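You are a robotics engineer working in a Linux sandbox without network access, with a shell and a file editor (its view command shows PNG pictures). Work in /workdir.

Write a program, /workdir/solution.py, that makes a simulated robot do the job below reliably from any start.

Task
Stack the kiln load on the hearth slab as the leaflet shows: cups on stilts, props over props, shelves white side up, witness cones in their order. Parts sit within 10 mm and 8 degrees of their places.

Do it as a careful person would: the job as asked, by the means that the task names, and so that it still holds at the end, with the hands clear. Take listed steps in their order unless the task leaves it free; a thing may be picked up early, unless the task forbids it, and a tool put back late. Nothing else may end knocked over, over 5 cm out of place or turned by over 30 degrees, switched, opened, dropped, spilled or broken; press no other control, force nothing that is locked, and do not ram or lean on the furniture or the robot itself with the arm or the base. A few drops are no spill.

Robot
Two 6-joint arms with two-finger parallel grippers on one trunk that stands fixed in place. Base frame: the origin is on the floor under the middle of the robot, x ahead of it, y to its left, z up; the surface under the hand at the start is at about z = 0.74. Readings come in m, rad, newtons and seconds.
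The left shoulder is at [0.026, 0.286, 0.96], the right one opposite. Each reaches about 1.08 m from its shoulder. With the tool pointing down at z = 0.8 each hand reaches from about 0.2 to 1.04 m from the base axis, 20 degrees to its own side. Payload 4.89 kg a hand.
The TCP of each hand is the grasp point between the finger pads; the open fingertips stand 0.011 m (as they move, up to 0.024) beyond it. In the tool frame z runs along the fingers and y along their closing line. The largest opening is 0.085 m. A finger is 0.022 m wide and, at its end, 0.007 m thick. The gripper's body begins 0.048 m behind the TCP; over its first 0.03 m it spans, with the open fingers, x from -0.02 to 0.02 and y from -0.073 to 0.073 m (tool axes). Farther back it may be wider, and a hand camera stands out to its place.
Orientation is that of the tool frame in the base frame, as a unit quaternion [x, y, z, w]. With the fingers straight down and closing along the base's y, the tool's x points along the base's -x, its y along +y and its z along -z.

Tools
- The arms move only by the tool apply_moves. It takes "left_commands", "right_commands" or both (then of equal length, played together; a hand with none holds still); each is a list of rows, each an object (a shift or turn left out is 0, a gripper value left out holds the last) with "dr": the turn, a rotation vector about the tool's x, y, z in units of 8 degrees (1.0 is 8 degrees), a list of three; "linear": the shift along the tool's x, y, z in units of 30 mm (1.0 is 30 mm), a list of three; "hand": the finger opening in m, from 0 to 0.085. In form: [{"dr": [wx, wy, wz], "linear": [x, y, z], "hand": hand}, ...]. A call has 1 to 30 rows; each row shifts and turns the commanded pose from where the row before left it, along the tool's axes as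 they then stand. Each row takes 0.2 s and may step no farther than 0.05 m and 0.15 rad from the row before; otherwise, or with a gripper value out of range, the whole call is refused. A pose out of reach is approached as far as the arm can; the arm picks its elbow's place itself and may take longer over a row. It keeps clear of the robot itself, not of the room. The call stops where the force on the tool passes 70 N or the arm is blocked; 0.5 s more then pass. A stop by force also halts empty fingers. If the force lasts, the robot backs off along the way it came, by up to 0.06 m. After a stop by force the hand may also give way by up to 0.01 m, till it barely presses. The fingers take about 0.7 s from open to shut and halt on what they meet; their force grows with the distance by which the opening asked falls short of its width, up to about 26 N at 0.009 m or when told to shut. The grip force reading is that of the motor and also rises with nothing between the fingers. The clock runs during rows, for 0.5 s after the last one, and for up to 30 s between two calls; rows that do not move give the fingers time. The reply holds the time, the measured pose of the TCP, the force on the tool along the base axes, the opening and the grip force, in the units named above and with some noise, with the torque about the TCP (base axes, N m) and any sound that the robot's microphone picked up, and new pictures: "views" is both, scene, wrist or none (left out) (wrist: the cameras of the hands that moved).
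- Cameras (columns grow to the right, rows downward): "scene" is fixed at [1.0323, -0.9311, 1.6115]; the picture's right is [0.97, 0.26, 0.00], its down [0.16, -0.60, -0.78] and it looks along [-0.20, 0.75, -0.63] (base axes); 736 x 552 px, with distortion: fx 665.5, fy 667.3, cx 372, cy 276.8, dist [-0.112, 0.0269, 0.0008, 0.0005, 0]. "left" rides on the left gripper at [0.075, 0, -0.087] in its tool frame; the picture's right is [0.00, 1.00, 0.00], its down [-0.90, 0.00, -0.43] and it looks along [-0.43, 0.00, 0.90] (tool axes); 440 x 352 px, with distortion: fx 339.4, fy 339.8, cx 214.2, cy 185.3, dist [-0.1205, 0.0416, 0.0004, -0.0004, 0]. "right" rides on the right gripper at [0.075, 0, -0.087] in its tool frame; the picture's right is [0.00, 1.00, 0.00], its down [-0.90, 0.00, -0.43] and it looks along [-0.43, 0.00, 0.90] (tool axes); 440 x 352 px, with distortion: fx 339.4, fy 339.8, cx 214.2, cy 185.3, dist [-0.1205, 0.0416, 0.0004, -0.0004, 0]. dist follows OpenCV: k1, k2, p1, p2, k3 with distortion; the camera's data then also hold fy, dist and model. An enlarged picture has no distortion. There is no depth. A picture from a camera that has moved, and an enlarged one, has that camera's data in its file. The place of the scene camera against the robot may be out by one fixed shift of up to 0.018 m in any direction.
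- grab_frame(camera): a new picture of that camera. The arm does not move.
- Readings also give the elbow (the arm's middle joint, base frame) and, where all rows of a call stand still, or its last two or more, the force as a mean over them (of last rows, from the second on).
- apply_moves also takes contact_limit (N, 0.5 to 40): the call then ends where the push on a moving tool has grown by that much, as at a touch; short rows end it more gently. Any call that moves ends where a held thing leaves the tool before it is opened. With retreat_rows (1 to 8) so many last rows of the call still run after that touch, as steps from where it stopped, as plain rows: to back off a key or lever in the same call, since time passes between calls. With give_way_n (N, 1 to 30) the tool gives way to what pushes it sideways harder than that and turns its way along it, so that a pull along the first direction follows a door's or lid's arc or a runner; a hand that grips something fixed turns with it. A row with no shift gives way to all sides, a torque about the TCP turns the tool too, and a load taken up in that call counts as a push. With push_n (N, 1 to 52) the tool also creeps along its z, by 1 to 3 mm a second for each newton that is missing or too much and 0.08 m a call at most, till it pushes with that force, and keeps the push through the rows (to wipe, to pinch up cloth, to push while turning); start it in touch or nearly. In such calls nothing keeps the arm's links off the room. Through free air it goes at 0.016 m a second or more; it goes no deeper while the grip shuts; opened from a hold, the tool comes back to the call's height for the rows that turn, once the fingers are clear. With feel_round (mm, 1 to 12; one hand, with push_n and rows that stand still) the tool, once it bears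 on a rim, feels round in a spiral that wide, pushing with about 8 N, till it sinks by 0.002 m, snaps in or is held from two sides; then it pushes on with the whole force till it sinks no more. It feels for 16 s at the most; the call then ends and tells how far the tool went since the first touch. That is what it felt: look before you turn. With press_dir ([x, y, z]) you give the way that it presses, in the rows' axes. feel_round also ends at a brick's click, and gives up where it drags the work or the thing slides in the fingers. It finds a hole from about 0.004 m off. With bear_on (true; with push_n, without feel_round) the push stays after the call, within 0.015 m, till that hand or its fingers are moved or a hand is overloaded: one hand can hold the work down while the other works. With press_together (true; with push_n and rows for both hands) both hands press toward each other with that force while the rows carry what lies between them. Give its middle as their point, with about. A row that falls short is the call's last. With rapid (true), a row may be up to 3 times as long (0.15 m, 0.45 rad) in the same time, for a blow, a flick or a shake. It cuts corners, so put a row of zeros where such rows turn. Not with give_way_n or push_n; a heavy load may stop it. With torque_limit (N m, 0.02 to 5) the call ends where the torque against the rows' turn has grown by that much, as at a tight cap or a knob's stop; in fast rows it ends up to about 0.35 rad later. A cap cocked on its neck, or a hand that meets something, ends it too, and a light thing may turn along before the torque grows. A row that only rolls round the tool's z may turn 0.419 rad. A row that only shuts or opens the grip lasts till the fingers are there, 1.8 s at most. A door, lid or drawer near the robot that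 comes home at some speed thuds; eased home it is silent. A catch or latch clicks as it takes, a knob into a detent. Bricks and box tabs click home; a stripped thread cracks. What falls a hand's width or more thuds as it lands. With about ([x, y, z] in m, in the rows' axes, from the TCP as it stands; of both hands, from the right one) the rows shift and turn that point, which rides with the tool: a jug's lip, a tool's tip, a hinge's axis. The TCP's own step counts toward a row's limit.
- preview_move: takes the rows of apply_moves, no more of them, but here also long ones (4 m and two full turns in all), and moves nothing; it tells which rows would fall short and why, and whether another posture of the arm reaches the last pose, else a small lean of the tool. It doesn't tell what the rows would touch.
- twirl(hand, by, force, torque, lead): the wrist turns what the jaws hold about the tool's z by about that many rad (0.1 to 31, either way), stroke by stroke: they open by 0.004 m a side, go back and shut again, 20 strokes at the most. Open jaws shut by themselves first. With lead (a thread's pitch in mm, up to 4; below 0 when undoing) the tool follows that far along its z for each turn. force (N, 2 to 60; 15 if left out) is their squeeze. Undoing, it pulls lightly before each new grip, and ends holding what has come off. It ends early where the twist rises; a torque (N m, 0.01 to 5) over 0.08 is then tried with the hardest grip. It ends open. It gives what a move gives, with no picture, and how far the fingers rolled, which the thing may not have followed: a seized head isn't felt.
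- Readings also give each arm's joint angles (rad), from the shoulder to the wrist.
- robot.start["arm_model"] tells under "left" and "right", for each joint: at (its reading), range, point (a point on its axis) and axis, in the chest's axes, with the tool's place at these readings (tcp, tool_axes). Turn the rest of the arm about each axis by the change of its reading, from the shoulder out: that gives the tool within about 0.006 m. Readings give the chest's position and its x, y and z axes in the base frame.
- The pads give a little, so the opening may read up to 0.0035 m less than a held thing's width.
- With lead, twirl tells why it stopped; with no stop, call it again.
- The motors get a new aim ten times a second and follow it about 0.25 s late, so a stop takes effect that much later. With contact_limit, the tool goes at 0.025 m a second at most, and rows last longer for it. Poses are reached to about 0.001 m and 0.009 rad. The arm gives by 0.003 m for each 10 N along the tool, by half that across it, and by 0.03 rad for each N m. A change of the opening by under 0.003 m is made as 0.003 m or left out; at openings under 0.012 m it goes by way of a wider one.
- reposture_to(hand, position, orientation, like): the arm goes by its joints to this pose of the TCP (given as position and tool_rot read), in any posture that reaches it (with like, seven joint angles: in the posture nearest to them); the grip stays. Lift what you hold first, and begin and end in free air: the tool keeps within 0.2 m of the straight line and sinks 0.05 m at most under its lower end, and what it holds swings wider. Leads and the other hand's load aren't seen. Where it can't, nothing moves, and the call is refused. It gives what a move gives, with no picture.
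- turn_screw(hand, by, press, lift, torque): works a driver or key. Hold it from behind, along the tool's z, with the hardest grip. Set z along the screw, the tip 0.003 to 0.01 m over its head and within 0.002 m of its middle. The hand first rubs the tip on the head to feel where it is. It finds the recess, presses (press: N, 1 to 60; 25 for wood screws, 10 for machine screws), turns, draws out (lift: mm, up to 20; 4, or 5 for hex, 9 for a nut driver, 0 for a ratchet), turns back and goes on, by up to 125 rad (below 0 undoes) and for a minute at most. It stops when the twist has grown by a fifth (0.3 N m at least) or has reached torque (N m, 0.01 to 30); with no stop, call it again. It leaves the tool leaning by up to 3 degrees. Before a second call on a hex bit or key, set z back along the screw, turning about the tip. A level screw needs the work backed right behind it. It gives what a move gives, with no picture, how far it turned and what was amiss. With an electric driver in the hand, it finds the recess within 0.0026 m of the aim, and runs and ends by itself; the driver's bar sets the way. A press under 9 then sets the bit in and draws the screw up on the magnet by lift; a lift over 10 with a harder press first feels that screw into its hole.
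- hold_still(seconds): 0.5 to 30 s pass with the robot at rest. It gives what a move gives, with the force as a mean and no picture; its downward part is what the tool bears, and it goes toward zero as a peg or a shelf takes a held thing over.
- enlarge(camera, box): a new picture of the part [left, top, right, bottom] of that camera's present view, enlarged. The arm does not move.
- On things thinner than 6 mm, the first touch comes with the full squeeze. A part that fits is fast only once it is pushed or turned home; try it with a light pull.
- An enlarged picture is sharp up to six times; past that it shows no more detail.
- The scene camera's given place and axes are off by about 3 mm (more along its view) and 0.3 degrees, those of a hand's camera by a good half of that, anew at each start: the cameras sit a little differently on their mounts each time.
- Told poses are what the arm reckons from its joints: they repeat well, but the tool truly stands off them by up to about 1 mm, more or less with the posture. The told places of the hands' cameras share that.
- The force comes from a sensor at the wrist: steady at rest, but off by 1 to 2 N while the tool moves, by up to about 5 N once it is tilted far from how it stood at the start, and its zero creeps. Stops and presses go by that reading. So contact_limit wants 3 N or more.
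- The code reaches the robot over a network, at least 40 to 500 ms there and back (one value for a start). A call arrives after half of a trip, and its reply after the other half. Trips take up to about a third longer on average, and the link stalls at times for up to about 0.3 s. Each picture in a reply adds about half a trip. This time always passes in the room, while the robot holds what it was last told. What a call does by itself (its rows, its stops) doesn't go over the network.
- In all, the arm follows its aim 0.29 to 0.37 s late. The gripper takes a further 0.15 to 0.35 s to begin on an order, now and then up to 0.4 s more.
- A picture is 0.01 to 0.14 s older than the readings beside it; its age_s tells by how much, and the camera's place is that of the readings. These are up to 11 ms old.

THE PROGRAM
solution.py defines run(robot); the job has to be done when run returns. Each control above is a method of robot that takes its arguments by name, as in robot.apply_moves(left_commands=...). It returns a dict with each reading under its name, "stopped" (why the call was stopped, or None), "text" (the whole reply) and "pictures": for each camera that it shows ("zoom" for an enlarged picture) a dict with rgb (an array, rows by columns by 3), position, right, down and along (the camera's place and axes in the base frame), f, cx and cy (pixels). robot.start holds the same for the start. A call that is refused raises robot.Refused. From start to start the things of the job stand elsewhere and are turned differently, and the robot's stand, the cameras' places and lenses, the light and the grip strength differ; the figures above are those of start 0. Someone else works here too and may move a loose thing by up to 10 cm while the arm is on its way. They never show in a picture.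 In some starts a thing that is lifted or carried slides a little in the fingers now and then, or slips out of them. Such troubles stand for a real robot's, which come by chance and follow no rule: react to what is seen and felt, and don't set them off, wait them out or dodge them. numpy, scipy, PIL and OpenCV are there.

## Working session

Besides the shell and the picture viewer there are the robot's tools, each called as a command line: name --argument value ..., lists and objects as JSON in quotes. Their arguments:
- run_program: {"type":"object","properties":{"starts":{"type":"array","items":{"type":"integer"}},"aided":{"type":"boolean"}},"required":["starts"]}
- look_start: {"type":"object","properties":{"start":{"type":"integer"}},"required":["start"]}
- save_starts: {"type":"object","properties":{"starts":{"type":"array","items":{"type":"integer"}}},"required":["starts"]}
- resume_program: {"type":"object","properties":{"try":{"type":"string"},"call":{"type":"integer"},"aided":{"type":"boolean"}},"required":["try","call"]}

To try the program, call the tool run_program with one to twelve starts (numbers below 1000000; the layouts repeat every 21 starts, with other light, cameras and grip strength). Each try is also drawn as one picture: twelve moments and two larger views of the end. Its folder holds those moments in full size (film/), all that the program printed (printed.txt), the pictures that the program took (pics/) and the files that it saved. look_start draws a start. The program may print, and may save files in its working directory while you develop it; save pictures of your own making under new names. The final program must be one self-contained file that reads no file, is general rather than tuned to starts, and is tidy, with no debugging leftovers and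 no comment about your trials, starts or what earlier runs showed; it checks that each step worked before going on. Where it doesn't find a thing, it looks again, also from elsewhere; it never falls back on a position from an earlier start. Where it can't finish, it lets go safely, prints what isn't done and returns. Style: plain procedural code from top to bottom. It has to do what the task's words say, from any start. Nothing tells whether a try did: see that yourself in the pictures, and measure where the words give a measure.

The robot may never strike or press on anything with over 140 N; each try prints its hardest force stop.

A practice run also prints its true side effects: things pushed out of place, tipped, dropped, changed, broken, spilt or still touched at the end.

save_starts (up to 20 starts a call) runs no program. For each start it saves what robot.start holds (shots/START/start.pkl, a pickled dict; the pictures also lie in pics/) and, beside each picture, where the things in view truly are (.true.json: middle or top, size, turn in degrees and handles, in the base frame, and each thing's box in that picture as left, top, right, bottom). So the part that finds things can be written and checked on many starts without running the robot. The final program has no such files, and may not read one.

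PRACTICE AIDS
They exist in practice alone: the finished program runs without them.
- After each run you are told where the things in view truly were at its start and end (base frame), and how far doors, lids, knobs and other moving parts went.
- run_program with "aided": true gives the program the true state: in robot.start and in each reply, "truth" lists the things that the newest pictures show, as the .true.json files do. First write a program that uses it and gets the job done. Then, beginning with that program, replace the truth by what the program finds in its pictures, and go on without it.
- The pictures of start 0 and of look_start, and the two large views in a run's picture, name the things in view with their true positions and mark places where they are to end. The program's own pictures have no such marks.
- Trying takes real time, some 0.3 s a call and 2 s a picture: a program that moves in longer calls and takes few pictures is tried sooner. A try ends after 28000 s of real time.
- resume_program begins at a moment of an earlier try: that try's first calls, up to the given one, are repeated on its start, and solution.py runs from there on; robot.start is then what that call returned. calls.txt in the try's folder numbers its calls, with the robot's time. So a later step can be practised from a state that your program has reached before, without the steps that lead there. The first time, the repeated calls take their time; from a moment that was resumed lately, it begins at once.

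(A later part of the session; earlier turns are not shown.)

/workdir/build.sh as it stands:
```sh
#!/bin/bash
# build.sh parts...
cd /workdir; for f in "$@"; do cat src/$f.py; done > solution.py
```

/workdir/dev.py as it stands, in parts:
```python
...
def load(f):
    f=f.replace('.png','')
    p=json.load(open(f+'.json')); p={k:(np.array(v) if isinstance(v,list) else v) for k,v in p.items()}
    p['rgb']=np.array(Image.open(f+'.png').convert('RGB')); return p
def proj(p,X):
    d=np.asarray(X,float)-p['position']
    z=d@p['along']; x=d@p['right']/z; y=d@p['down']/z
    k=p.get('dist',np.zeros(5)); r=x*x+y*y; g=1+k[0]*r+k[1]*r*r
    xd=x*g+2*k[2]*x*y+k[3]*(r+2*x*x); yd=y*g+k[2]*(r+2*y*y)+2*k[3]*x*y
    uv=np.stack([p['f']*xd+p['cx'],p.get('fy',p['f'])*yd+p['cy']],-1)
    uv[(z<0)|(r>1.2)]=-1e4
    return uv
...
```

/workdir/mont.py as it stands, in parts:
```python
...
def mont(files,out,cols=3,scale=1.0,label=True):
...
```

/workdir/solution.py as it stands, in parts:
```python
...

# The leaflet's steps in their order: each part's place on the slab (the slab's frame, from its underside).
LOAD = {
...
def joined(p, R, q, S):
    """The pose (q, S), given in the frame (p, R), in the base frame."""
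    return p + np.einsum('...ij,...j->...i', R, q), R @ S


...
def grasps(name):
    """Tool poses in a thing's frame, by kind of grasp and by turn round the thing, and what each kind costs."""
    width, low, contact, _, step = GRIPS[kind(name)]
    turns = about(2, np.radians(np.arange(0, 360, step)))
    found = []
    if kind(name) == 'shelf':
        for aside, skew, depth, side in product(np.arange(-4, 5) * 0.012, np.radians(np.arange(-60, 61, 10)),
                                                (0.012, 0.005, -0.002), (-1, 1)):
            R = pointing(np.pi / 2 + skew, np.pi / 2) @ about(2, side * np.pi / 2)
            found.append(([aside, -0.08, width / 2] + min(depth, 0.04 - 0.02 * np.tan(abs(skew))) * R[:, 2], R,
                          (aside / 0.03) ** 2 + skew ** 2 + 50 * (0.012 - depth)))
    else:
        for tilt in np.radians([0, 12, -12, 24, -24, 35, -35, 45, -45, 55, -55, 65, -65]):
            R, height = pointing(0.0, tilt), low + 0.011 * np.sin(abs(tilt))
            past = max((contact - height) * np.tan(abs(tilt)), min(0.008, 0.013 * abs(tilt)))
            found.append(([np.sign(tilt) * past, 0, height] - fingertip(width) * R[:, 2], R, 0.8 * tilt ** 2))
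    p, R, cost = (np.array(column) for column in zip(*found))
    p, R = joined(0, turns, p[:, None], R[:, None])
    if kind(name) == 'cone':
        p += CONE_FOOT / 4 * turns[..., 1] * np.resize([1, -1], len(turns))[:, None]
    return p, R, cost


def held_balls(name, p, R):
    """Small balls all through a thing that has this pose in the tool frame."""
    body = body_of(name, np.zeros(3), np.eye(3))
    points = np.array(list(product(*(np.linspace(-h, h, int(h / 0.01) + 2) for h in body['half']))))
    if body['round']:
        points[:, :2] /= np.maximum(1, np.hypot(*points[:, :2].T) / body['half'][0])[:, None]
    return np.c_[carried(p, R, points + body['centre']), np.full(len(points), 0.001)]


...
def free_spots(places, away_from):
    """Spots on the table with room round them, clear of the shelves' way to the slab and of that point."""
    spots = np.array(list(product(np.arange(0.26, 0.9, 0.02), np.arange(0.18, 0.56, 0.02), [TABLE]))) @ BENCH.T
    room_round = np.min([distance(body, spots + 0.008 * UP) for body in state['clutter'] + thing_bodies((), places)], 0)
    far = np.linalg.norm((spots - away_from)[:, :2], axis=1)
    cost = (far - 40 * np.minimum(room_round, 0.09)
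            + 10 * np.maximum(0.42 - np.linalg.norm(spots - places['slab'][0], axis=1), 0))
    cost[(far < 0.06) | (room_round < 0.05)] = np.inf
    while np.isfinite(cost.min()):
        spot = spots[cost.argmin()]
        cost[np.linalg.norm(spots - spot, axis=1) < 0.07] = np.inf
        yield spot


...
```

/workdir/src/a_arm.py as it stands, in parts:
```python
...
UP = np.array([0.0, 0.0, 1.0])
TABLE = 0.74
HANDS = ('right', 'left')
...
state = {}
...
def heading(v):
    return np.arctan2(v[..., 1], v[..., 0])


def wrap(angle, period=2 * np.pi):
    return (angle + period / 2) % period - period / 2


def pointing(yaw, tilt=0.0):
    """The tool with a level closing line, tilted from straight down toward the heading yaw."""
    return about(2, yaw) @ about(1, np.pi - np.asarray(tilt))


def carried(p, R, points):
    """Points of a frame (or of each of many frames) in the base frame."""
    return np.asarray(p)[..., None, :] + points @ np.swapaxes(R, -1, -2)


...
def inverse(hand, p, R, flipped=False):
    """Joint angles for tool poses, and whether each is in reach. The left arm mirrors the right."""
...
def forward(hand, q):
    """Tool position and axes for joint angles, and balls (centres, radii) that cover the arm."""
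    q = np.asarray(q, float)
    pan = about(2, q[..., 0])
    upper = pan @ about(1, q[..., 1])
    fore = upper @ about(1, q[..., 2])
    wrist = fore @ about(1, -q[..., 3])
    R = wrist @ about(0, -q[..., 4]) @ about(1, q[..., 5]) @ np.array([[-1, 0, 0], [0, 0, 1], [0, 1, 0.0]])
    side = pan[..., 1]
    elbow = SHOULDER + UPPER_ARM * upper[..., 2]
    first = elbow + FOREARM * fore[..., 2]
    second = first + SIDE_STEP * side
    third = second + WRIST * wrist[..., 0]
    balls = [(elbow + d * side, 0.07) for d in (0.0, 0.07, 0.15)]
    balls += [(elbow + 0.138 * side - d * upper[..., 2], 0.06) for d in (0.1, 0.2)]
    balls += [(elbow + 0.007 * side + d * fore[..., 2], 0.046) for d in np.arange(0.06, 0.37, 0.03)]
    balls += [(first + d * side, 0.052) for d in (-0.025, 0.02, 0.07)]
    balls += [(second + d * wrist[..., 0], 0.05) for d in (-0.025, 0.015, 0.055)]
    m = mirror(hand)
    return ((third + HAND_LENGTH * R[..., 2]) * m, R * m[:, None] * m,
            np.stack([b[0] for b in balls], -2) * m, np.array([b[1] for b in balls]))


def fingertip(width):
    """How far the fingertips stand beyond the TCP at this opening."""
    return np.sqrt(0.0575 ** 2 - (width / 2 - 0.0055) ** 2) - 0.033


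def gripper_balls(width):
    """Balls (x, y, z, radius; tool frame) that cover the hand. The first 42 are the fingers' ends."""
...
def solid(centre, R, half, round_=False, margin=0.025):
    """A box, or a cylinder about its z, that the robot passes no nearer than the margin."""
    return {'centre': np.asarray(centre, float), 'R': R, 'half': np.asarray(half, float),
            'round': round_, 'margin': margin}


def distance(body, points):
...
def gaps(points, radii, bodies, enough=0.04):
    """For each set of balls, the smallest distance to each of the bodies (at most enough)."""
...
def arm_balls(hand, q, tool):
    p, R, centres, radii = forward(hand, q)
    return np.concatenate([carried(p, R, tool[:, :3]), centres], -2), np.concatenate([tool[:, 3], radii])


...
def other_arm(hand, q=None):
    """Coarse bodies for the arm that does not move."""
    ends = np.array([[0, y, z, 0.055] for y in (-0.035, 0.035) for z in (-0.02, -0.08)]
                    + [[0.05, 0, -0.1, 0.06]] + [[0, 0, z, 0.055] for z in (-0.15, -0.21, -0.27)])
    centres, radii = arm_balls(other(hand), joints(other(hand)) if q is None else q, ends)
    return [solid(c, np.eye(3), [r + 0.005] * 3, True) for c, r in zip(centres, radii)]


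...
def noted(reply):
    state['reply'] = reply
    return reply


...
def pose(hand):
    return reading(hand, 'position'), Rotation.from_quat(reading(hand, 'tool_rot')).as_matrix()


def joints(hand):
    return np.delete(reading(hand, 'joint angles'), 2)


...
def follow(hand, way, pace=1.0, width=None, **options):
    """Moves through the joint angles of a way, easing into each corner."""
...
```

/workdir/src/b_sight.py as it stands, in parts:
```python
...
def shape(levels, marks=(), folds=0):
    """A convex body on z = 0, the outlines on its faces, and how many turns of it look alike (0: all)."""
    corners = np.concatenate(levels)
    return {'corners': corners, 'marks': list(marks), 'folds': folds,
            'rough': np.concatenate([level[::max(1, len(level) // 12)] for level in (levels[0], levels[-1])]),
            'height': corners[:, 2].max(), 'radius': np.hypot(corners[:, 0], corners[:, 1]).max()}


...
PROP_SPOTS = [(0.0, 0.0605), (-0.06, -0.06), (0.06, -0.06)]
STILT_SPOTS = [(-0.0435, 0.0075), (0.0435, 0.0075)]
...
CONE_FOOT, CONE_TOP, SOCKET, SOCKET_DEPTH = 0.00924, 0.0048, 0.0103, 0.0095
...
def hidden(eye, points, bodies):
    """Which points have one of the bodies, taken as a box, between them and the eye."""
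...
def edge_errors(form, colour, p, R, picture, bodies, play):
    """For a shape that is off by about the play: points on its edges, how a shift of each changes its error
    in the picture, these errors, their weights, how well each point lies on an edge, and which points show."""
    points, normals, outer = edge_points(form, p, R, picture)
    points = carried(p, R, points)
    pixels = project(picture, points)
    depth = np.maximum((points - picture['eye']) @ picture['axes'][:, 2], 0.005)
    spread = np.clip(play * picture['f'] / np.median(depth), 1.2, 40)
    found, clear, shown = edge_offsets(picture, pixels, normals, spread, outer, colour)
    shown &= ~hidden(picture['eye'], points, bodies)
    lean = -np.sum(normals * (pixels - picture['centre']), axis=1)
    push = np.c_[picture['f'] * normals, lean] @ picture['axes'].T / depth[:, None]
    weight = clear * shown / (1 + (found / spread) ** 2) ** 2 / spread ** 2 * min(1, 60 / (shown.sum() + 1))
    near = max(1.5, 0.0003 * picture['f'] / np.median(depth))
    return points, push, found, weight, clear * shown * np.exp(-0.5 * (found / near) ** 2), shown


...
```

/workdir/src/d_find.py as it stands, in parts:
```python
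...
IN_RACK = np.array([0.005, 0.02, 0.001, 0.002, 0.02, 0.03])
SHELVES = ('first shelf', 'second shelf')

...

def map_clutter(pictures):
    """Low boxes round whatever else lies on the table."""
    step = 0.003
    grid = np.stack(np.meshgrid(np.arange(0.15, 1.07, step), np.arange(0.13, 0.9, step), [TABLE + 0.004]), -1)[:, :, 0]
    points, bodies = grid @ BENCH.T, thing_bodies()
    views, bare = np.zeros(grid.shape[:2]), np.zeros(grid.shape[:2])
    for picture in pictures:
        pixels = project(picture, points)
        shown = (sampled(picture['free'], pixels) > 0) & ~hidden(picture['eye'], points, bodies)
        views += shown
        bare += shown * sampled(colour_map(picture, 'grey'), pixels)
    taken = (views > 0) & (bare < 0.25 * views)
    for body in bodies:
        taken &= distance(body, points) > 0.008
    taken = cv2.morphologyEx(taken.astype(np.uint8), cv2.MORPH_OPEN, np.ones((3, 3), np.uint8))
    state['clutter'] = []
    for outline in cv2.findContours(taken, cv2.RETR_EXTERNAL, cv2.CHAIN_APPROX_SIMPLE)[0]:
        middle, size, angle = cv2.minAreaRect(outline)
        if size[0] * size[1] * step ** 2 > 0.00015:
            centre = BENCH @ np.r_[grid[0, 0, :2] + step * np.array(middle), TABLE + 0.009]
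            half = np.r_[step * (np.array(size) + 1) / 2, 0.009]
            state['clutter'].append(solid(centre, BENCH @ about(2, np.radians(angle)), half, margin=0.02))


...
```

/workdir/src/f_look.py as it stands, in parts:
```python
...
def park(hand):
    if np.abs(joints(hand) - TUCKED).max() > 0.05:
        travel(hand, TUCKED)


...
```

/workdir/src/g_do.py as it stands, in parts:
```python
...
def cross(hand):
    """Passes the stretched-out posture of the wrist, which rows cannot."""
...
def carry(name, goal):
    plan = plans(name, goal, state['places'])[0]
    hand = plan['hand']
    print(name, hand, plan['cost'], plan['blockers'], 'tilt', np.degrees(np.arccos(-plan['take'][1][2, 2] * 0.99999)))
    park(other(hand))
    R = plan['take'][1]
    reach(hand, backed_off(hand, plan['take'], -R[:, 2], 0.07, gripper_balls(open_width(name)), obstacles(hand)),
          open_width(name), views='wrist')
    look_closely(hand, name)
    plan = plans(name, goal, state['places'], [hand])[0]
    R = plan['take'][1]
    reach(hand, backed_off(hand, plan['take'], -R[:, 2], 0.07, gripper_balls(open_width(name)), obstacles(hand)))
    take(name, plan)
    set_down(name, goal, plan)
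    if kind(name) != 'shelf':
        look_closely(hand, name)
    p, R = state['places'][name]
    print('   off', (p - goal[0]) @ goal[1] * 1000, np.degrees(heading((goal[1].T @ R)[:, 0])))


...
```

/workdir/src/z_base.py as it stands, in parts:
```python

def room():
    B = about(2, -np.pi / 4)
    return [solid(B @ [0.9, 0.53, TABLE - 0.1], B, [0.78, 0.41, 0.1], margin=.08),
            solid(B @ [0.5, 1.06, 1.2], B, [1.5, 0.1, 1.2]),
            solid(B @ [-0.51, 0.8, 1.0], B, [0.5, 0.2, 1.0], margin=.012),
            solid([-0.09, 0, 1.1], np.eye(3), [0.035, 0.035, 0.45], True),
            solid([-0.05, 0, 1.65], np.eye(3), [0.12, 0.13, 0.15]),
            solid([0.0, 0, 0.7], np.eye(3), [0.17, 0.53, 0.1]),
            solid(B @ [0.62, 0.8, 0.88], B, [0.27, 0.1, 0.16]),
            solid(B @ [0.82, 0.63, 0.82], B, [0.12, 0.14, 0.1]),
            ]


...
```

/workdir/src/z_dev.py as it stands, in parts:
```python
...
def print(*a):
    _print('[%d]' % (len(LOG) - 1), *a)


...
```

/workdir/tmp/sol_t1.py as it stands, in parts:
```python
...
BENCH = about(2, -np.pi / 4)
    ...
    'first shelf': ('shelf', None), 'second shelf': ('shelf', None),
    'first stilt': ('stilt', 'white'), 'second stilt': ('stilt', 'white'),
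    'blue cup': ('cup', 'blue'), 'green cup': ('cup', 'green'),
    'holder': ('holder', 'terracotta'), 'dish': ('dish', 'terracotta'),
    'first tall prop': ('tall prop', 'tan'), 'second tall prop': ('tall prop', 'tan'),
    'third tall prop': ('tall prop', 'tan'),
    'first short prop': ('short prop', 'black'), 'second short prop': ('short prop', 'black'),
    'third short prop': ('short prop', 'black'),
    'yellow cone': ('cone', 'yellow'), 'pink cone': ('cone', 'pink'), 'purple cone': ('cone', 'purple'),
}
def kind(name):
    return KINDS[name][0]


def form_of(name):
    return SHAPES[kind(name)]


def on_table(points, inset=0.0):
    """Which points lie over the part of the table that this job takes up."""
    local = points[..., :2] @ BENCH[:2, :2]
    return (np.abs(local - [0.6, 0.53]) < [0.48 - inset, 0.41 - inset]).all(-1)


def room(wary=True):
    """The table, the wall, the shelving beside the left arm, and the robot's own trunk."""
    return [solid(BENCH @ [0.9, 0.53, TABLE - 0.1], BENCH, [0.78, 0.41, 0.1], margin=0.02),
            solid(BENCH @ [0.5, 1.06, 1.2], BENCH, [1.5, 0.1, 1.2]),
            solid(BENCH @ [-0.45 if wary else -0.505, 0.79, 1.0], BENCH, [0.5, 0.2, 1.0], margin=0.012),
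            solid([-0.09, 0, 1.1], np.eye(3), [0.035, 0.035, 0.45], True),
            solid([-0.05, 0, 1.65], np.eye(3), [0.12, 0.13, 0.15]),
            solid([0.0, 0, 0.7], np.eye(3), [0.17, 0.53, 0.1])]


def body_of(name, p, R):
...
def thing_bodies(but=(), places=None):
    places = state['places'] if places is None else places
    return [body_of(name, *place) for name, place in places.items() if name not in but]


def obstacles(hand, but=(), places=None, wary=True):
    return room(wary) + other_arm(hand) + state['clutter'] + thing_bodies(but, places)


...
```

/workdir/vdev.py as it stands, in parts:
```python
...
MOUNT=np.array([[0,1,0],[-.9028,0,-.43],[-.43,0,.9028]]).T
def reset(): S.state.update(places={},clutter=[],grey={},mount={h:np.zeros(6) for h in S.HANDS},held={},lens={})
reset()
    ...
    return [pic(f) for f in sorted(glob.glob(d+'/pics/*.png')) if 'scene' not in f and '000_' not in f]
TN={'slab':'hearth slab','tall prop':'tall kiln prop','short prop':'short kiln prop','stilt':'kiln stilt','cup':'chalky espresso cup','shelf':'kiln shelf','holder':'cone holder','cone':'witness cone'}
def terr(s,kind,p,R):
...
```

View /workdir/tmp/m.png

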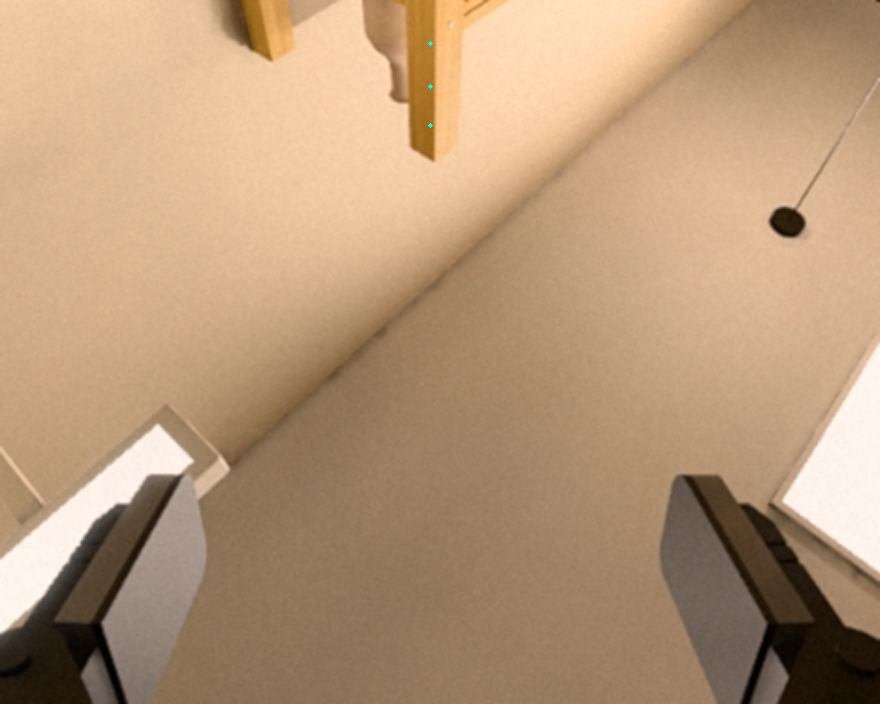

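```bash
cd /workdir; cp -r src tmp/src_0310; python3 - <<'E'
import re
def sub(f,a,b):
    s=open('src/'+f+'.py').read(); assert s.count(a)==1,(f,a,s.count(a)); open('src/'+f+'.py','w').write(s.replace(a,b))
sub('a_arm','''    balls = [(elbow + d * side, 0.07) for d in (0.0, 0.07, 0.15)]
''','''    balls = [(elbow + d * side, 0.074) for d in (0.0, 0.07, 0.15)]
''')
sub('a_arm','''    balls += [(elbow + 0.007 * side + d * fore[..., 2], 0.046) for d in np.arange(0.06, 0.37, 0.03)]
''','''    balls += [(elbow + 0.007 * side + d * fore[..., 2], 0.043) for d in np.arange(0.06, 0.37, 0.03)]
    balls += [(elbow - 0.017 * side + d * fore[..., 2], 0.05) for d in (0.305, 0.335)]
''')
sub('c_world','''def room(wary=True):''','''def room():''')
sub('c_world','''            solid(BENCH @ [-0.45 if wary else -0.505, 0.79, 1.0], BENCH, [0.5, 0.2, 1.0], margin=0.012),
''','''            solid(BENCH @ [state['table end'] - 0.65, 0.798, 1.0], BENCH, [0.5, 0.2, 1.0], margin=0.012),
''')
sub('c_world','''    return (np.abs(local - [0.6, 0.53]) < [0.48 - inset, 0.41 - inset]).all(-1)''','''    return (np.abs(local - [0.6, 0.53]) < [0.48, 0.41]).all(-1)''')
sub('c_world','def on_table(points, inset=0.0):','def on_table(points):')
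sub('c_world','''def obstacles(hand, but=(), places=None, wary=True):
    return room(wary) + other_arm(hand) + state['clutter'] + thing_bodies(but, places)''','''def obstacles(hand):
    return room() + other_arm(hand) + state['clutter'] + thing_bodies()''')
sub('d_find','''def map_clutter(pictures):
    """Low boxes round whatever else lies on the table."""
    step = 0.003
    grid = np.stack(np.meshgrid(np.arange(0.15, 1.07, step), np.arange(0.13, 0.9, step), [TABLE + 0.004]), -1)[:, :, 0]
''','''def map_table(pictures):
    """Finds the table's left end, and puts low boxes round whatever else lies on it."""
    step = 0.003
    grid = np.stack(np.meshgrid(np.arange(0.06, 1.07, step), np.arange(0.13, 0.9, step), [TABLE]), -1)[:, :, 0]
''')
sub('d_find','''    taken = (views > 0) & (bare < 0.25 * views)
''','''    state['table end'] = grid[0, np.argmax(bare.sum(0) > 0.5 * views.sum(0)), 0]
    taken = (views > 0) & (bare < 0.25 * views) & (grid[..., 0] > state['table end'] + 0.006)
''')
sub('d_find',"~hidden(picture['eye'], points, bodies)\n        views += shown","~hidden(picture['eye'], points + 0.004 * UP, bodies)\n        views += shown")
E
cat > src/e_plan.py <<'E'


# ---------------------------------------------------------------- planning

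# The leaflet's steps in their order: each part's place on the slab (the slab's frame, from its underside).
LOAD = {
    'first stilt': (*STILT_SPOTS[0], 0.03), 'second stilt': (*STILT_SPOTS[1], 0.03),
    'blue cup': (*STILT_SPOTS[0], 0.043), 'green cup': (*STILT_SPOTS[1], 0.043),
    'first tall prop': (*PROP_SPOTS[0], 0.03), 'second tall prop': (*PROP_SPOTS[1], 0.03),
    'third tall prop': (*PROP_SPOTS[2], 0.03),
    'first shelf': (0, 0, 0.095), 'holder': (0, -0.0115, 0.104),
    'yellow cone': (-0.027, -0.0115, 0.107), 'pink cone': (0, -0.0115, 0.107), 'purple cone': (0.027, -0.0115, 0.107),
    'first short prop': (*PROP_SPOTS[0], 0.104), 'second short prop': (*PROP_SPOTS[1], 0.104),
    'third short prop': (*PROP_SPOTS[2], 0.104),
    'second shelf': (0, 0, 0.154), 'dish': (0, -0.01, 0.163),
}
# Parts that go by where another part truly stands.
SEATS = {'blue cup': 'first stilt', 'green cup': 'second stilt',
         'yellow cone': 'holder', 'pink cone': 'holder', 'purple cone': 'holder'}
# How each kind is held: its width, the heights of the fingers' lowest corner and of their contact,
# how far the grip is told to shut past the width, and the degrees between the turns that suit it.
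GRIPS = {
    'stilt': (0.034, 0.0025, 0.006, 0.009, 10), 'cup': (0.0494, 0.014, 0.031, 0.006, 10),
    'tall prop': (0.026, 0.028, 0.046, 0.01, 10), 'short prop': (0.026, 0.015, 0.033, 0.01, 10),
    'holder': (0.027, 0.003, 0.007, 0.01, 180), 'cone': (1.5 * CONE_FOOT, 0.005, 0.008, 0.01, 60),
    'dish': (0.0584, 0.005, 0.019, 0.007, 10), 'shelf': (0.009, 0, 0, 0.009, 90),
}
SPARE = 0.014
AWKWARD = 4.0
TUCKED = np.array([0.3, -0.9, 2.0, 1.1, 1.57, 0.3])


def goal_of(name, places):
    seat = SEATS.get(name)
    if seat and in_place(seat, places):
        return joined(*places[seat], np.subtract(LOAD[name], LOAD[seat]), np.eye(3))
    return joined(*places['slab'], LOAD[name], np.eye(3))


def in_place(name, places):
    if name not in places:
        return False
    p, R = joined(*inverted(*goal_of(name, places)), *places[name])
    folds = form_of(name)['folds']
    twist = wrap(heading(R[:, 0]), 2 * np.pi / folds) if folds else 0.0
    return np.linalg.norm(p) < (0.004 if name in SEATS else 0.005) and R[2, 2] > 0.997 and abs(twist) < np.radians(5.5)


def to_do():
    return [name for name in LOAD if not in_place(name, state['places'])]


def open_width(name):
    return GRIPS[kind(name)][0] + SPARE


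def joined(p, R, q, S):
    """The pose (q, S), given in the frame (p, R), in the base frame."""
    return p + np.einsum('...ij,...j->...i', R, q), R @ S


def inverted(p, R):
    return -R.T @ p, R.T


def grasps(name):
    """Tool poses in a thing's frame, by kind of grasp and by turn round the thing, and what each kind costs."""
    width, low, contact, _, step = GRIPS[kind(name)]
    turns = about(2, np.radians(np.arange(0, 360, step)))
    found = []
    if kind(name) == 'shelf':
        for aside, skew, depth, side in product(np.arange(-4, 5) * 0.012, np.radians(np.arange(-60, 61, 10)),
                                                (0.012, 0.005, -0.002), (-1, 1)):
            R = pointing(np.pi / 2 + skew, np.pi / 2) @ about(2, side * np.pi / 2)
            found.append(([aside, -0.08, width / 2] + min(depth, 0.04 - 0.02 * np.tan(abs(skew))) * R[:, 2], R,
                          (aside / 0.03) ** 2 + skew ** 2 + 50 * (0.012 - depth)))
    else:
        for tilt in np.radians([0, 12, -12, 24, -24, 35, -35, 45, -45, 55, -55, -65, -75, -82]):
            R, height = pointing(0.0, tilt), low + 0.011 * np.sin(abs(tilt))
            past = np.clip((contact - height) * np.tan(abs(tilt)), min(0.008, 0.013 * abs(tilt)), 0.014)
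            for depth, risk in [(past, 0.0), (0.003, 1.0)][:1 + (abs(tilt) > 0.7)]:
                found.append(([np.sign(tilt) * depth, 0, height] - fingertip(width) * R[:, 2], R, 0.8 * tilt ** 2 + risk))
    p, R, cost = (np.array(column) for column in zip(*found))
    p, R = joined(0, turns, p[:, None], R[:, None])
    if kind(name) == 'cone':
        p += CONE_FOOT / 4 * turns[..., 1] * np.resize([1, -1], len(turns))[:, None]
    return p, R, cost


def held_balls(name, p, R):
    """Small balls all through a thing that has this pose in the tool frame."""
    body = body_of(name, np.zeros(3), np.eye(3))
    points = np.array(list(product(*(np.linspace(-h, h, int(h / 0.01) + 2) for h in body['half']))))
    if body['round']:
        points[:, :2] /= np.maximum(1, np.hypot(*points[:, :2].T) / body['half'][0])[:, None]
    return np.c_[carried(p, R, points + body['centre']), np.full(len(points), 0.001)]


def stances(hand, name, place, grasp, bodies, clearance):
    """For grasps of a thing at a place: the tool's poses, whether its wrist is flipped, what it costs to come along
    the fingers and to leave upward, and which of the bodies are in the way. Only loose things may be."""
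    in_socket = kind(name) == 'cone' and place[0][2] > TABLE + 0.05
    flipped = kind(name) == 'shelf' and place[1][2, 2] > 0.7
    p, R = joined(*place, *grasp)
    shifts = [0.004 * UP, 0.004 * UP - 0.03 * R[..., 2], -0.07 * R[..., 2], 0.025 * UP, 0.05 * UP]
    q, ok = inverse(hand, np.stack([p + in_socket * 0.006 * UP + shift for shift in shifts], -2),
                    R[..., None, :, :], flipped)
    ok = ok.all(-1)
    least = np.zeros(ok.shape + (len(bodies),))
    if ok.any():
        least[ok] = gaps(*arm_balls(hand, q[ok], gripper_balls(open_width(name))), bodies, 0.02).min(-2)
    strain = np.stack([0.6 - q[..., 2], 0.55 - np.abs(q[..., 4]), np.abs(q[..., 5]) - 2.6, np.abs(q[..., 4]) - 2.5])
    cost = 6 * (np.maximum(strain, 0) ** 2).max(-1).sum(0) + 2 * ((1 - np.maximum(least, clearance) / 0.02) ** 2).sum(-1)
    cost += in_socket * 6 * (0.15 - R[..., 2, 0]) ** 2
    if kind(name) == 'shelf':
        cost += (np.sum(np.cross(p + 0.008 * R[..., 2] - place[0], UP) * R[..., 1], -1) / 0.02) ** 2
    loose = np.array([body.get('name') in LOAD and body['centre'][2] < TABLE + 0.034 for body in bodies])
    blocked = least < clearance
    cost = np.where(ok & ~(blocked & ~loose).any(-1), cost + 3 * blocked.sum(-1), np.inf)
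    return p, R, flipped, cost, blocked


def best_plan(name, goal, places, hand_there=None):
    """The cheapest way to take a thing from its place to the goal, by either hand or by one that is already there.

    A plan names the loose things that would have to be moved out of its way. The fingers can turn a cone a little.
    """
    p, R, cost = grasps(name)
    turns = p.shape[1]
    period = max(1, turns // (form_of(name)['folds'] or turns))
    alike = (np.arange(turns)[:, None] - np.arange(turns)) % period == 0
    best, clearance = {'cost': np.inf, 'blockers': []}, 0.003 if hand_there else 0.005
    for hand, twist in product([hand_there] if hand_there else HANDS, (0, 0.3, -0.3) if kind(name) == 'cone' else (0,)):
        extra = 0.8 * (hand == 'left') + 10 * abs(twist)
        if best['cost'] < extra:
            continue
        bodies = room() + other_arm(hand, TUCKED) + state['clutter'] + thing_bodies([name], places)
        place = (places[name][0], places[name][1] @ about(2, twist))
        tool, axes, flipped, taking, hits = stances(hand, name, place, (p, R), bodies, clearance)
        leaving, more_hits = stances(hand, name, goal, (p, R), bodies, clearance)[3:]
        if hand_there:
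            taking += 0.5 * np.linalg.norm(axes - pose(hand)[1], axis=(-1, -2))
        total = np.where(alike, extra + cost[:, None, None] + taking[:, :, None] + leaving[:, None], np.inf)
        k, i, j = np.unravel_index(total.argmin(), total.shape)
        if total[k, i, j] < best['cost']:
            best = {'cost': total[k, i, j], 'name': name, 'goal': goal, 'hand': hand, 'grasp': (p[k, i], R[k, i]),
                    'stance': (tool[k, i], axes[k, i], flipped),
                    'blockers': [bodies[n]['name'] for n in np.flatnonzero(hits[k, i] | more_hits[k, j])]}
    return best


def free_spots(away_from):
    """Spots on the table with room round them, clear of the shelves' way to the slab and of that point."""
    spots = np.array(list(product(np.arange(0.26, 0.9, 0.02), np.arange(0.18, 0.56, 0.02), [TABLE]))) @ BENCH.T
    room_round = np.min([distance(body, spots + 0.008 * UP) for body in state['clutter'] + thing_bodies()], 0)
    far = np.linalg.norm((spots - away_from)[:, :2], axis=1)
    cost = (far - 40 * np.minimum(room_round, 0.09)
            + 10 * np.maximum(0.42 - np.linalg.norm(spots - state['places']['slab'][0], axis=1), 0))
    cost[(far < 0.06) | (room_round < 0.05)] = np.inf
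    while np.isfinite(cost.min()):
        spot = spots[cost.argmin()]
        cost[np.linalg.norm(spots - spot, axis=1) < 0.07] = np.inf
        yield spot


def plan_aside(name):
    """A plan that takes a thing to a place on the table from which it can go on well, with the cost of both."""
    places, best = state['places'], {'cost': np.inf, 'blockers': []}
    turns = np.radians({0: [0], 3: [0, 40, 80]}.get(form_of(name)['folds'], [0, 90, 180, 270]))
    for rank, spot in enumerate(islice(free_spots(places[name][0]), 10)):
        for place in ((spot, about(2, turn)) for turn in turns):
            plan = best_plan(name, place, places)
            if plan['cost'] < best['cost']:
                later = places_at_turn(name) | {name: place}
                plan['cost'] += best_plan(name, goal_of(name, later), later)['cost'] + 0.3 * rank
                best = min(best, plan, key=lambda option: option['cost'])
        if best['cost'] < AWKWARD + rank:
            break
    return best


def places_at_turn(name):
    """Where things will be when it is this part's turn."""
    later = dict(state['places'])
    for earlier in list(LOAD)[:list(LOAD).index(name)]:
        if not in_place(earlier, later):
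            later[earlier] = goal_of(earlier, later)
    return later


def next_plan(name):
    """The next move toward this step: the part to its place, or first that part or another to a handier one.

    Before a shelf goes on, parts that would be awkward to take beside it are moved too.
    """
    plan = None
    for part in to_do()[::-1] if name == SHELVES[0] else [name]:
        if part == name or part not in SHELVES:
            later = places_at_turn(part)
            plan = best_plan(part, goal_of(part, later), later)
            aside = plan_aside(part) if part not in SHELVES and plan['cost'] > AWKWARD else plan
            if aside['cost'] + 2 < plan['cost']:
                plan = aside
                break
    for _ in range(3):
        if plan['blockers']:
            plan = plan_aside(plan['blockers'][0])
    if plan['blockers'] or not np.isfinite(plan['cost']):
        raise RuntimeError('no hand can get at the ' + name)
    return plan
E
cat > tmp/t3.py <<'E'
from vdev import *
import time,sys
from multiprocessing import Pool
cv2.setNumThreads(1)
def one(s):
    S.state.update(pickle.load(open(f'tmp/world{s}.pkl','rb'))); now=S.state['places']; t=time.time(); S.state['table end']=0.19 if s==18 else 0.141
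    for n in now:
        if S.kind(n) not in('shelf','leaflet'): now[n][0][2]=.74
    d=lambda n:np.linalg.norm(now[n][0]-now['slab'][0])
    if d('first shelf')>d('second shelf'): now['first shelf'],now['second shelf']=now['second shelf'],now['first shelf']
    o=[]
    for k in range(40):
        if not S.to_do(): break
        n=S.to_do()[0]
        try: P=S.next_plan(n)
        except RuntimeError as e:
            o.append('FAIL %s %s'%(n,(now[n][0]@S.BENCH).round(2))); now[n]=S.goal_of(n,now); continue
        now[P['name']]=P['goal']; aside=P['goal'][0][2]<.75
        if aside or P['cost']>4 or P['hand']=='left': o.append('%s%s %s %.1f t%d'%('>' if aside else '',P['name'],P['hand'][0],P['cost'],np.degrees(np.arccos(-P['stance'][1][2,2]*.9999))))
    return '%2d %.0fs '%(s,time.time()-t)+' | '.join(o)
with Pool(2) as p:
    for o in p.imap(one,range(21)): print(o)
E
./build.sh a_arm b_sight c_world d_find e_plan f_look; sed -i "s/held={},lens={})/held={},lens={},**{'table end':0.141})/" vdev.py; OMP_NUM_THREADS=1 python3 -c "exec(open('tmp/t3.py').read())"; python3 --version
```

```text
 0 11s first shelf r 5.0 t49
 1 12s 
 2 18s FAIL second short prop [0.24 0.85 0.74]
 3 10s 
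 4 14s FAIL third tall prop [0.24 0.87 0.74] | first shelf r 6.7 t30
 5 17s FAIL third tall prop [0.24 0.83 0.74] | pink cone r 6.8 t35
 6 17s >pink cone r 7.6 t55
 7 15s >pink cone r 3.1 t12
 8 35s >first short prop r 0.1 t0 | yellow cone r 4.1 t24
 9 10s 
10 11s 
11 11s 
12 10s 
13 10s 
14 15s >holder r 2.7 t12
15 19s >purple cone r 7.8 t24
16 17s FAIL third tall prop [0.29 0.82 0.74] | first shelf r 6.7 t30 | purple cone l 3.9 t0
17 11s 
18 11s second shelf r 10.5 t60
19 19s FAIL second short prop [0.33 0.86 0.74]
20 16s FAIL first tall prop [0.27 0.82 0.74]
Python 3.13.15
```

```bash
cd /workdir; cat > tmp/t4.py <<'E'
from vdev import *
np.set_printoptions(precision=3)
for s,n in ((2,'second short prop'),(4,'third tall prop'),(5,'third tall prop'),(16,'third tall prop'),(19,'second short prop'),(20,'first tall prop')):
    S.state.update(pickle.load(open(f'tmp/world{s}.pkl','rb'))); now=S.state['places']; S.state['table end']=0.141
    for m in now:
        if S.kind(m) not in('shelf','leaflet'): now[m][0][2]=.74
    print(s,n,now[n][0]@S.BENCH,'leaflet',now['leaflet'][0]@S.BENCH)
    for hand in S.HANDS:
      for flipped in (False,True):
        bodies=S.room()+S.state['clutter']+[b for b in S.thing_bodies() if b['name'] in('leaflet','slab')]
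        names=['table','wall','shelving','r1','r2','r3']+['cl']*len(S.state['clutter'])+[b['name'] for b in bodies[-2:]]
        p,R,c=S.grasps(n); p,R=S.joined(*now[n],p,R)
        shifts=[0.004*S.UP,0.004*S.UP-0.03*R[...,2],-0.07*R[...,2],0.025*S.UP,0.05*S.UP]
        q,ok=S.inverse(hand,np.stack([p+x for x in shifts],-2),R[...,None,:,:],flipped)
        ok=ok.all(-1)
        if not ok.any(): print('  ',hand,flipped,'no ik'); continue
        g=S.gaps(*S.arm_balls(hand,q[ok],S.gripper_balls(0.04)),bodies,0.03)
        m=g.min(1); o=np.argsort(-m.min(1))[:3]
        for k in o:
            z=R[ok][k][:,2]; print('  ',hand,flipped,'tilt %.0f head %.0f'%(np.degrees(np.arccos(-z[2])),np.degrees(S.heading(z))),'x up' if R[ok][k][2,0]>0 else 'x down',q[ok][k][0],{names[j]:(g[k][:,j]*1000).round().tolist() for j in range(len(bodies)) if m[k][j]<0.012})
E
python3 - < tmp/t4.py
```

```text
2 second short prop [0.24  0.853 0.74 ] leaflet [0.527 0.79  0.874]
   right False no ik
   right True no ik
   left False tilt 65 head 63 x up [ 0.105  1.049  1.634  3.342  2.578 -2.312] {'shelving': [-25.0, -12.0, 7.0, -27.0, -27.0], 'leaflet': [-21.0, -21.0, -14.0, -21.0, -21.0]}
   left False tilt 55 head 73 x down [0.088 0.935 1.593 2.82  2.5   1.212] {'table': [8.0, 25.0, 30.0, 29.0, 30.0], 'shelving': [-31.0, -16.0, 3.0, -27.0, -20.0], 'leaflet': [-28.0, -31.0, -24.0, -28.0, -28.0]}
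   left False tilt 55 head 73 x up [ 0.088  0.935  1.593  2.82   2.5   -1.929] {'shelving': [-31.0, -16.0, 3.0, -27.0, -20.0], 'leaflet': [-28.0, -31.0, -24.0, -28.0, -28.0]}
   left True tilt 75 head 63 x up [ 0.129  1.078  1.166  0.003 -2.711  0.624] {'table': [-1.0, 7.0, 14.0, 20.0, 30.0], 'shelving': [-15.0, 1.0, 23.0, -17.0, -18.0], 'leaflet': [-23.0, -22.0, -15.0, -23.0, -23.0]}
   left True tilt 82 head 63 x up [ 0.139  1.062  1.261  0.349 -2.779  0.38 ] {'table': [-15.0, -11.0, -10.0, 6.0, 30.0], 'shelving': [-12.0, 4.0, 27.0, -14.0, -15.0], 'leaflet': [-23.0, -25.0, -16.0, -23.0, -23.0]}
   left True tilt 82 head 53 x up [ 0.107  0.958  1.488  0.61  -2.583  0.227] {'table': [-15.0, -11.0, -10.0, 6.0, 30.0], 'shelving': [-26.0, -10.0, 11.0, -24.0, -20.0], 'leaflet': [-9.0, -13.0, -2.0, -9.0, -9.0]}
4 third tall prop [0.242 0.865 0.74 ] leaflet [0.599 0.801 0.874]
   right False no ik
   right True no ik
   left False tilt 75 head 75 x up [ 0.135  1.131  1.456  3.037  2.85  -2.038] {'table': [7.0, 20.0, 27.0, 28.0, 30.0], 'shelving': [-8.0, 3.0, 20.0, -12.0, -15.0], 'leaflet': [30.0, 19.0, 9.0, 30.0, 30.0]}
   left False tilt 75 head 85 x up [ 0.138  1.064  1.367  2.257  2.876 -1.39 ] {'shelving': [-13.0, 0.0, 18.0, -15.0, -16.0], 'leaflet': [6.0, 6.0, -15.0, 13.0, 20.0]}
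   left False tilt 75 head 75 x up [ 0.119  1.141  1.447  3.085  2.843 -2.087] {'table': [2.0, 20.0, 27.0, 23.0, 30.0], 'shelving': [-13.0, -2.0, 15.0, -17.0, -20.0], 'leaflet': [30.0, 25.0, 7.0, 30.0, 30.0]}
   left True tilt 65 head 75 x up [ 0.096  1.301  0.648 -0.846 -2.676  1.187] {'shelving': [-3.0, 8.0, 25.0, -6.0, -9.0], 'leaflet': [-19.0, -16.0, -18.0, -13.0, -4.0]}
   left True tilt 75 head 65 x up [ 0.12   1.103  1.077 -0.098 -2.732  0.664] {'shelving': [-16.0, -1.0, 21.0, -18.0, -21.0]}
   left True tilt 75 head 65 x up [ 0.104  1.099  1.08  -0.075 -2.719  0.638] {'shelving': [-22.0, -7.0, 15.0, -24.0, -27.0]}
5 third tall prop [0.236 0.827 0.74 ] leaflet [0.55  0.805 0.878]
   right False tilt 55 head 49 x down [ 0.73   1.583  0.253  2.792  1.462 -0.076] {}
   right False tilt 55 head 59 x up [0.688 1.591 0.232 2.753 1.287 2.936] {}
   right False tilt 55 head 59 x down [ 0.688  1.591  0.232  2.753  1.287 -0.206] {}
   right True no ik
   left False tilt 75 head 69 x up [ 0.171  1.115  1.575  3.297  2.821 -2.203] {'table': [-10.0, 11.0, 27.0, 11.0, 30.0], 'shelving': [3.0, 16.0, 30.0, -0.0, -3.0], 'leaflet': [-3.0, 3.0, 14.0, -1.0, 8.0]}
   left False tilt 65 head 79 x up [ 0.155  0.955  1.559  2.578  2.704 -1.641] {'shelving': [-10.0, 5.0, 23.0, -9.0, -5.0], 'leaflet': [-10.0, -10.0, 2.0, -10.0, -3.0]}
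   left False tilt 75 head 79 x up [ 0.162  1.044  1.53   2.658  2.879 -1.657] {'shelving': [-5.0, 8.0, 27.0, -7.0, -7.0], 'leaflet': [-6.0, -12.0, -7.0, -6.0, -6.0]}
   left True tilt 82 head 59 x up [ 0.161  0.982  1.396  0.437 -2.746  0.343] {'table': [-2.0, 2.0, 3.0, 19.0, 30.0], 'shelving': [-8.0, 9.0, 30.0, -7.0, -6.0], 'leaflet': [9.0, 18.0, 29.0, 14.0, 20.0]}
   left True tilt 75 head 69 x up [ 0.154  1.157  1.006 -0.33  -2.811  0.896] {'shelving': [1.0, 17.0, 30.0, -2.0, -5.0], 'leaflet': [-8.0, 0.0, 10.0, 0.0, 4.0]}
   left True tilt 75 head 69 x up [ 0.171  1.168  0.992 -0.374 -2.821  0.939] {'shelving': [7.0, 24.0, 30.0, 5.0, 2.0], 'leaflet': [-8.0, 3.0, 14.0, -1.0, 8.0]}
16 third tall prop [0.286 0.816 0.74 ] leaflet [0.544 0.8   0.877]
   right False tilt 55 head 34 x down [0.739 1.531 0.363 2.85  1.687 0.082] {'leaflet': [-4.0, 15.0, 29.0, -0.0, 10.0]}
   right False tilt 45 head 44 x down [ 0.697  1.511  0.287  2.582  1.518 -0.053] {'leaflet': [-11.0, 6.0, 16.0, -11.0, -1.0]}
   right False tilt 55 head 44 x down [ 0.695  1.493  0.446  2.898  1.508 -0.044] {'leaflet': [-11.0, 9.0, 19.0, -9.0, 3.0]}
   right True no ik
   left False tilt 65 head 44 x up [ 0.137  1.032  1.726  3.679  2.367 -2.644] {'table': [5.0, 19.0, 30.0, 26.0, 30.0], 'shelving': [-15.0, -2.0, 16.0, -16.0, -15.0], 'leaflet': [-11.0, 9.0, 20.0, -8.0, 4.0]}
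   left False tilt 45 head 54 x down [0.099 0.834 1.703 3.002 2.229 0.884] {'shelving': [-15.0, 2.0, 24.0, -7.0, 2.0], 'leaflet': [-17.0, -1.0, 7.0, -16.0, -8.0]}
   left False tilt 45 head 54 x up [ 0.099  0.834  1.703  3.002  2.229 -2.258] {'shelving': [-15.0, 2.0, 24.0, -7.0, 2.0], 'leaflet': [-17.0, -1.0, 7.0, -16.0, -8.0]}
   left True tilt 75 head 44 x up [ 0.16   0.901  1.47   0.378 -2.458  0.335] {'shelving': [-6.0, 9.0, 29.0, -3.0, 2.0], 'leaflet': [-11.0, 9.0, 18.0, -10.0, 2.0]}
   left True tilt 82 head 44 x up [ 0.169  0.914  1.538  0.647 -2.498  0.188] {'table': [-2.0, 2.0, 3.0, 19.0, 30.0], 'shelving': [-4.0, 12.0, 30.0, -1.0, 4.0], 'leaflet': [-11.0, 6.0, 16.0, -11.0, -0.0]}
   left True tilt 75 head 34 x up [ 0.104  0.821  1.637  0.55  -2.243  0.215] {'shelving': [-11.0, 4.0, 24.0, -4.0, 4.0], 'leaflet': [-2.0, 16.0, 30.0, 0.0, 10.0]}
19 second short prop [0.326 0.856 0.74 ] leaflet [0.606 0.802 0.873]
   right False no ik
   right True no ik
   left False tilt 65 head 53 x up [ 0.141  1.133  1.445  3.387  2.482 -2.496] {'table': [1.0, 17.0, 30.0, 22.0, 30.0], 'shelving': [-6.0, 3.0, 18.0, -9.0, -13.0], 'leaflet': [-14.0, -11.0, -1.0, -14.0, -9.0]}
   left False tilt 65 head 53 x up [ 0.156  1.125  1.462  3.383  2.493 -2.479] {'table': [2.0, 18.0, 30.0, 23.0, 30.0], 'shelving': [-2.0, 8.0, 23.0, -5.0, -8.0], 'leaflet': [-15.0, -6.0, 5.0, -11.0, -9.0]}
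   left False tilt 55 head 53 x down [0.125 1.017 1.515 3.155 2.357 0.778] {'table': [8.0, 25.0, 30.0, 29.0, 30.0], 'shelving': [-20.0, -9.0, 8.0, -20.0, -19.0], 'leaflet': [-14.0, -7.0, 5.0, -12.0, -8.0]}
   left True tilt 65 head 53 x up [ 0.141  1.14   0.919 -0.273 -2.482  0.646] {'shelving': [-5.0, 5.0, 21.0, -8.0, -10.0], 'leaflet': [-14.0, -11.0, -1.0, -14.0, -9.0]}
   left True tilt 55 head 53 x up [ 0.125  1.151  0.825 -0.543 -2.357  0.778] {'shelving': [-10.0, -2.0, 11.0, -12.0, -14.0], 'leaflet': [-14.0, -7.0, 5.0, -12.0, -8.0]}
   left True tilt 55 head 53 x down [ 0.125  1.151  0.825 -0.543 -2.357 -2.363] {'table': [8.0, 25.0, 30.0, 29.0, 30.0], 'shelving': [-10.0, -2.0, 11.0, -12.0, -14.0], 'leaflet': [-14.0, -7.0, 5.0, -12.0, -8.0]}
20 first tall prop [0.267 0.815 0.74 ] leaflet [0.532 0.791 0.873]
   right False tilt 55 head 34 x down [0.761 1.543 0.339 2.835 1.705 0.095] {'leaflet': [2.0, 11.0, 30.0, 3.0, 4.0]}
   right False tilt 55 head 44 x down [ 0.717  1.499  0.433  2.892  1.526 -0.031] {'leaflet': [-8.0, -2.0, 18.0, -8.0, -4.0]}
   right False tilt 45 head 44 x down [ 0.719  1.52   0.268  2.573  1.534 -0.037] {'leaflet': [-11.0, -3.0, 17.0, -8.0, -4.0]}
   right True no ik
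   left False tilt 65 head 54 x up [ 0.157  1.02   1.701  3.489  2.513 -2.446] {'shelving': [-8.0, 5.0, 25.0, -9.0, -8.0], 'leaflet': [-17.0, -13.0, 6.0, -17.0, -11.0]}
   left False tilt 55 head 54 x up [ 0.122  0.904  1.749  3.255  2.371 -2.335] {'shelving': [-18.0, -2.0, 20.0, -13.0, -5.0], 'leaflet': [-17.0, -13.0, 7.0, -17.0, -10.0]}
   left False tilt 55 head 54 x down [0.122 0.904 1.749 3.255 2.371 0.807] {'shelving': [-18.0, -2.0, 20.0, -13.0, -5.0], 'leaflet': [-17.0, -13.0, 7.0, -17.0, -10.0]}
   left True tilt 75 head 44 x up [ 0.14   0.87   1.538  0.425 -2.439  0.322] {'shelving': [-9.0, 6.0, 27.0, -4.0, 3.0], 'leaflet': [-7.0, -1.0, 19.0, -7.0, -3.0]}
   left True tilt 82 head 44 x up [ 0.149  0.886  1.603  0.69  -2.479  0.181] {'table': [-2.0, 2.0, 3.0, 19.0, 30.0], 'shelving': [-8.0, 8.0, 28.0, -4.0, 3.0], 'leaflet': [-11.0, -1.0, 19.0, -7.0, -3.0]}
   left True tilt 75 head 34 x up [ 0.081  0.794  1.697  0.589 -2.221  0.205] {'shelving': [-12.0, 4.0, 24.0, -4.0, 2.0], 'leaflet': [5.0, 14.0, 30.0, 6.0, 6.0]}
```

```bash
cd /workdir; cat > src/z_t3.py <<'E'


def say():
    r = state['reply']
    l = [l for l in r['text'].split('\n') if 'leant' in l]
    return ('S' if r['stopped'] else '') + (l[0].split()[2][:2] + l[0].split()[-2] if l else '-')


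def run(robot):
    np.set_printoptions(precision=3, suppress=True, linewidth=200)
    state.update(robot=robot, places={}, clutter=[solid(BENCH @ [0.6, 0.53, 0.76], BENCH, [0.48, 0.41, 0.06])], grey={}, held={}, lens={}, mount={hand: np.zeros(6) for hand in HANDS})
    state['table end'] = 0.14
    noted(robot.start)
    park('right')
    for lift, elbow in ((0.7, 1.3), (0.9, 1.1), (1.0, 1.0), (1.1, 0.85), (1.2, 0.6), (1.35, 0.3)):
        q = np.array([0.3, lift, elbow, lift + elbow + 0.6, 0.3, 0.3])
        follow('left', [joints('left'), q], pace=0.8)
        out = []
        for pan in (0.17, 0.15, 0.135, 0.125, 0.115, 0.105, 0.095, 0.085, 0.075, 0.065, 0.055):
            q[0] = pan
            follow('left', [joints('left'), q], pace=0.3)
            out.append((pan, say()))
            if out[-1][1] != '-':
                break
        print(lift, elbow, out[-2:], joints('left'))
        q[0] = 0.3
        follow('left', [joints('left'), q], pace=0.8)
E
./build.sh a_arm b_sight c_world d_find e_plan f_look z_t3; python3 - <<'E'
from vdev import *
S.state.update(pickle.load(open(f'tmp/world2.pkl','rb')))
for lift, elbow in ((0.7, 1.3), (0.9, 1.1), (1.0, 1.0), (1.1, 0.85), (1.2, 0.6), (1.35, 0.3)):
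  for pan in (.3,0.05):
    q = np.array([pan, lift, elbow, lift + elbow+.6, .3, 0.3]); p,R,c,r=S.forward('left',q); B=S.thing_bodies()+S.room()[:2]; g=S.gaps(*S.arm_balls('left',q,S.gripper_balls(.085)),B); print(p@S.BENCH,g.min(),B[g.argmin()].get('name'))
out=[]
for s in range(21):
    sc=load(f'shots/{s}/pics/000_scene'); W=pickle.load(open(f'tmp/world{s}.pkl','rb'))['places']; c=sc['position']@S.BENCH
    print(s,c.round(2),end='; ')
    uv=proj(sc,np.array([W['leaflet'][0]+S.BENCH@[-.21 if c[0]<.55 else .21,0,-.05]]))[0].astype(int)
    if s in (18,1,3,7,9,12):
        x,y=np.clip(uv-[110,130],0,[736-220,552-240]); out.append(cv2.resize(sc['rgb'][y:y+240,x:x+220],None,fx=2.5,fy=2.5,interpolation=cv2.INTER_CUBIC))
mont(out,'tmp/m.png',3)
E
```

```text
[0.582  0.3678 1.1194] 0.04 slab
[0.549  0.5739 1.1194] 0.04 slab
[0.6343 0.3954 1.0585] 0.04 slab
[0.5928 0.6135 1.0585] 0.04 slab
[0.6561 0.4069 1.0239] 0.04 slab
[0.6111 0.6301 1.0239] 0.005477823265817527 leaflet
[0.6816 0.4204 1.0051] 0.04 slab
[0.6325 0.6495 1.0051] -0.02450301326925006 leaflet
[0.7126 0.4367 1.0224] 0.04 slab
[0.6584 0.6729 1.0224] -0.035597968766037505 leaflet
[0.737  0.4495 1.0195] 0.04 slab
[0.6789 0.6914 1.0195] -0.04004219057736156 leaflet
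0 [1.39 0.07 1.61]; 1 [1.31 0.09 1.76]; 2 [1.11 0.24 1.54]; 3 [1.   0.02 1.52]; 4 [1.16 0.07 1.91]; 5 [0.02 0.22 1.63]; 6 [1.28 0.34 1.42]; 7 [1.12 0.31 1.58]; 8 [ 1.15 -0.07  1.79]; 9 [-0.22 -0.17  2.27]; 10 [1.37 0.09 1.66]; 11 [1.11 0.19 1.54]; 12 [1.22 0.13 1.36]; 13 [1.21 0.1  1.39]; 14 [1.23 0.22 1.34]; 15 [1.02 0.25 1.63]; 16 [1.36 0.11 1.83]; 17 [1.13 0.07 1.37]; 18 [0.15 0.22 1.62]; 19 [1.04 0.04 1.35]; 20 [1.08 0.27 1.55]; 
```

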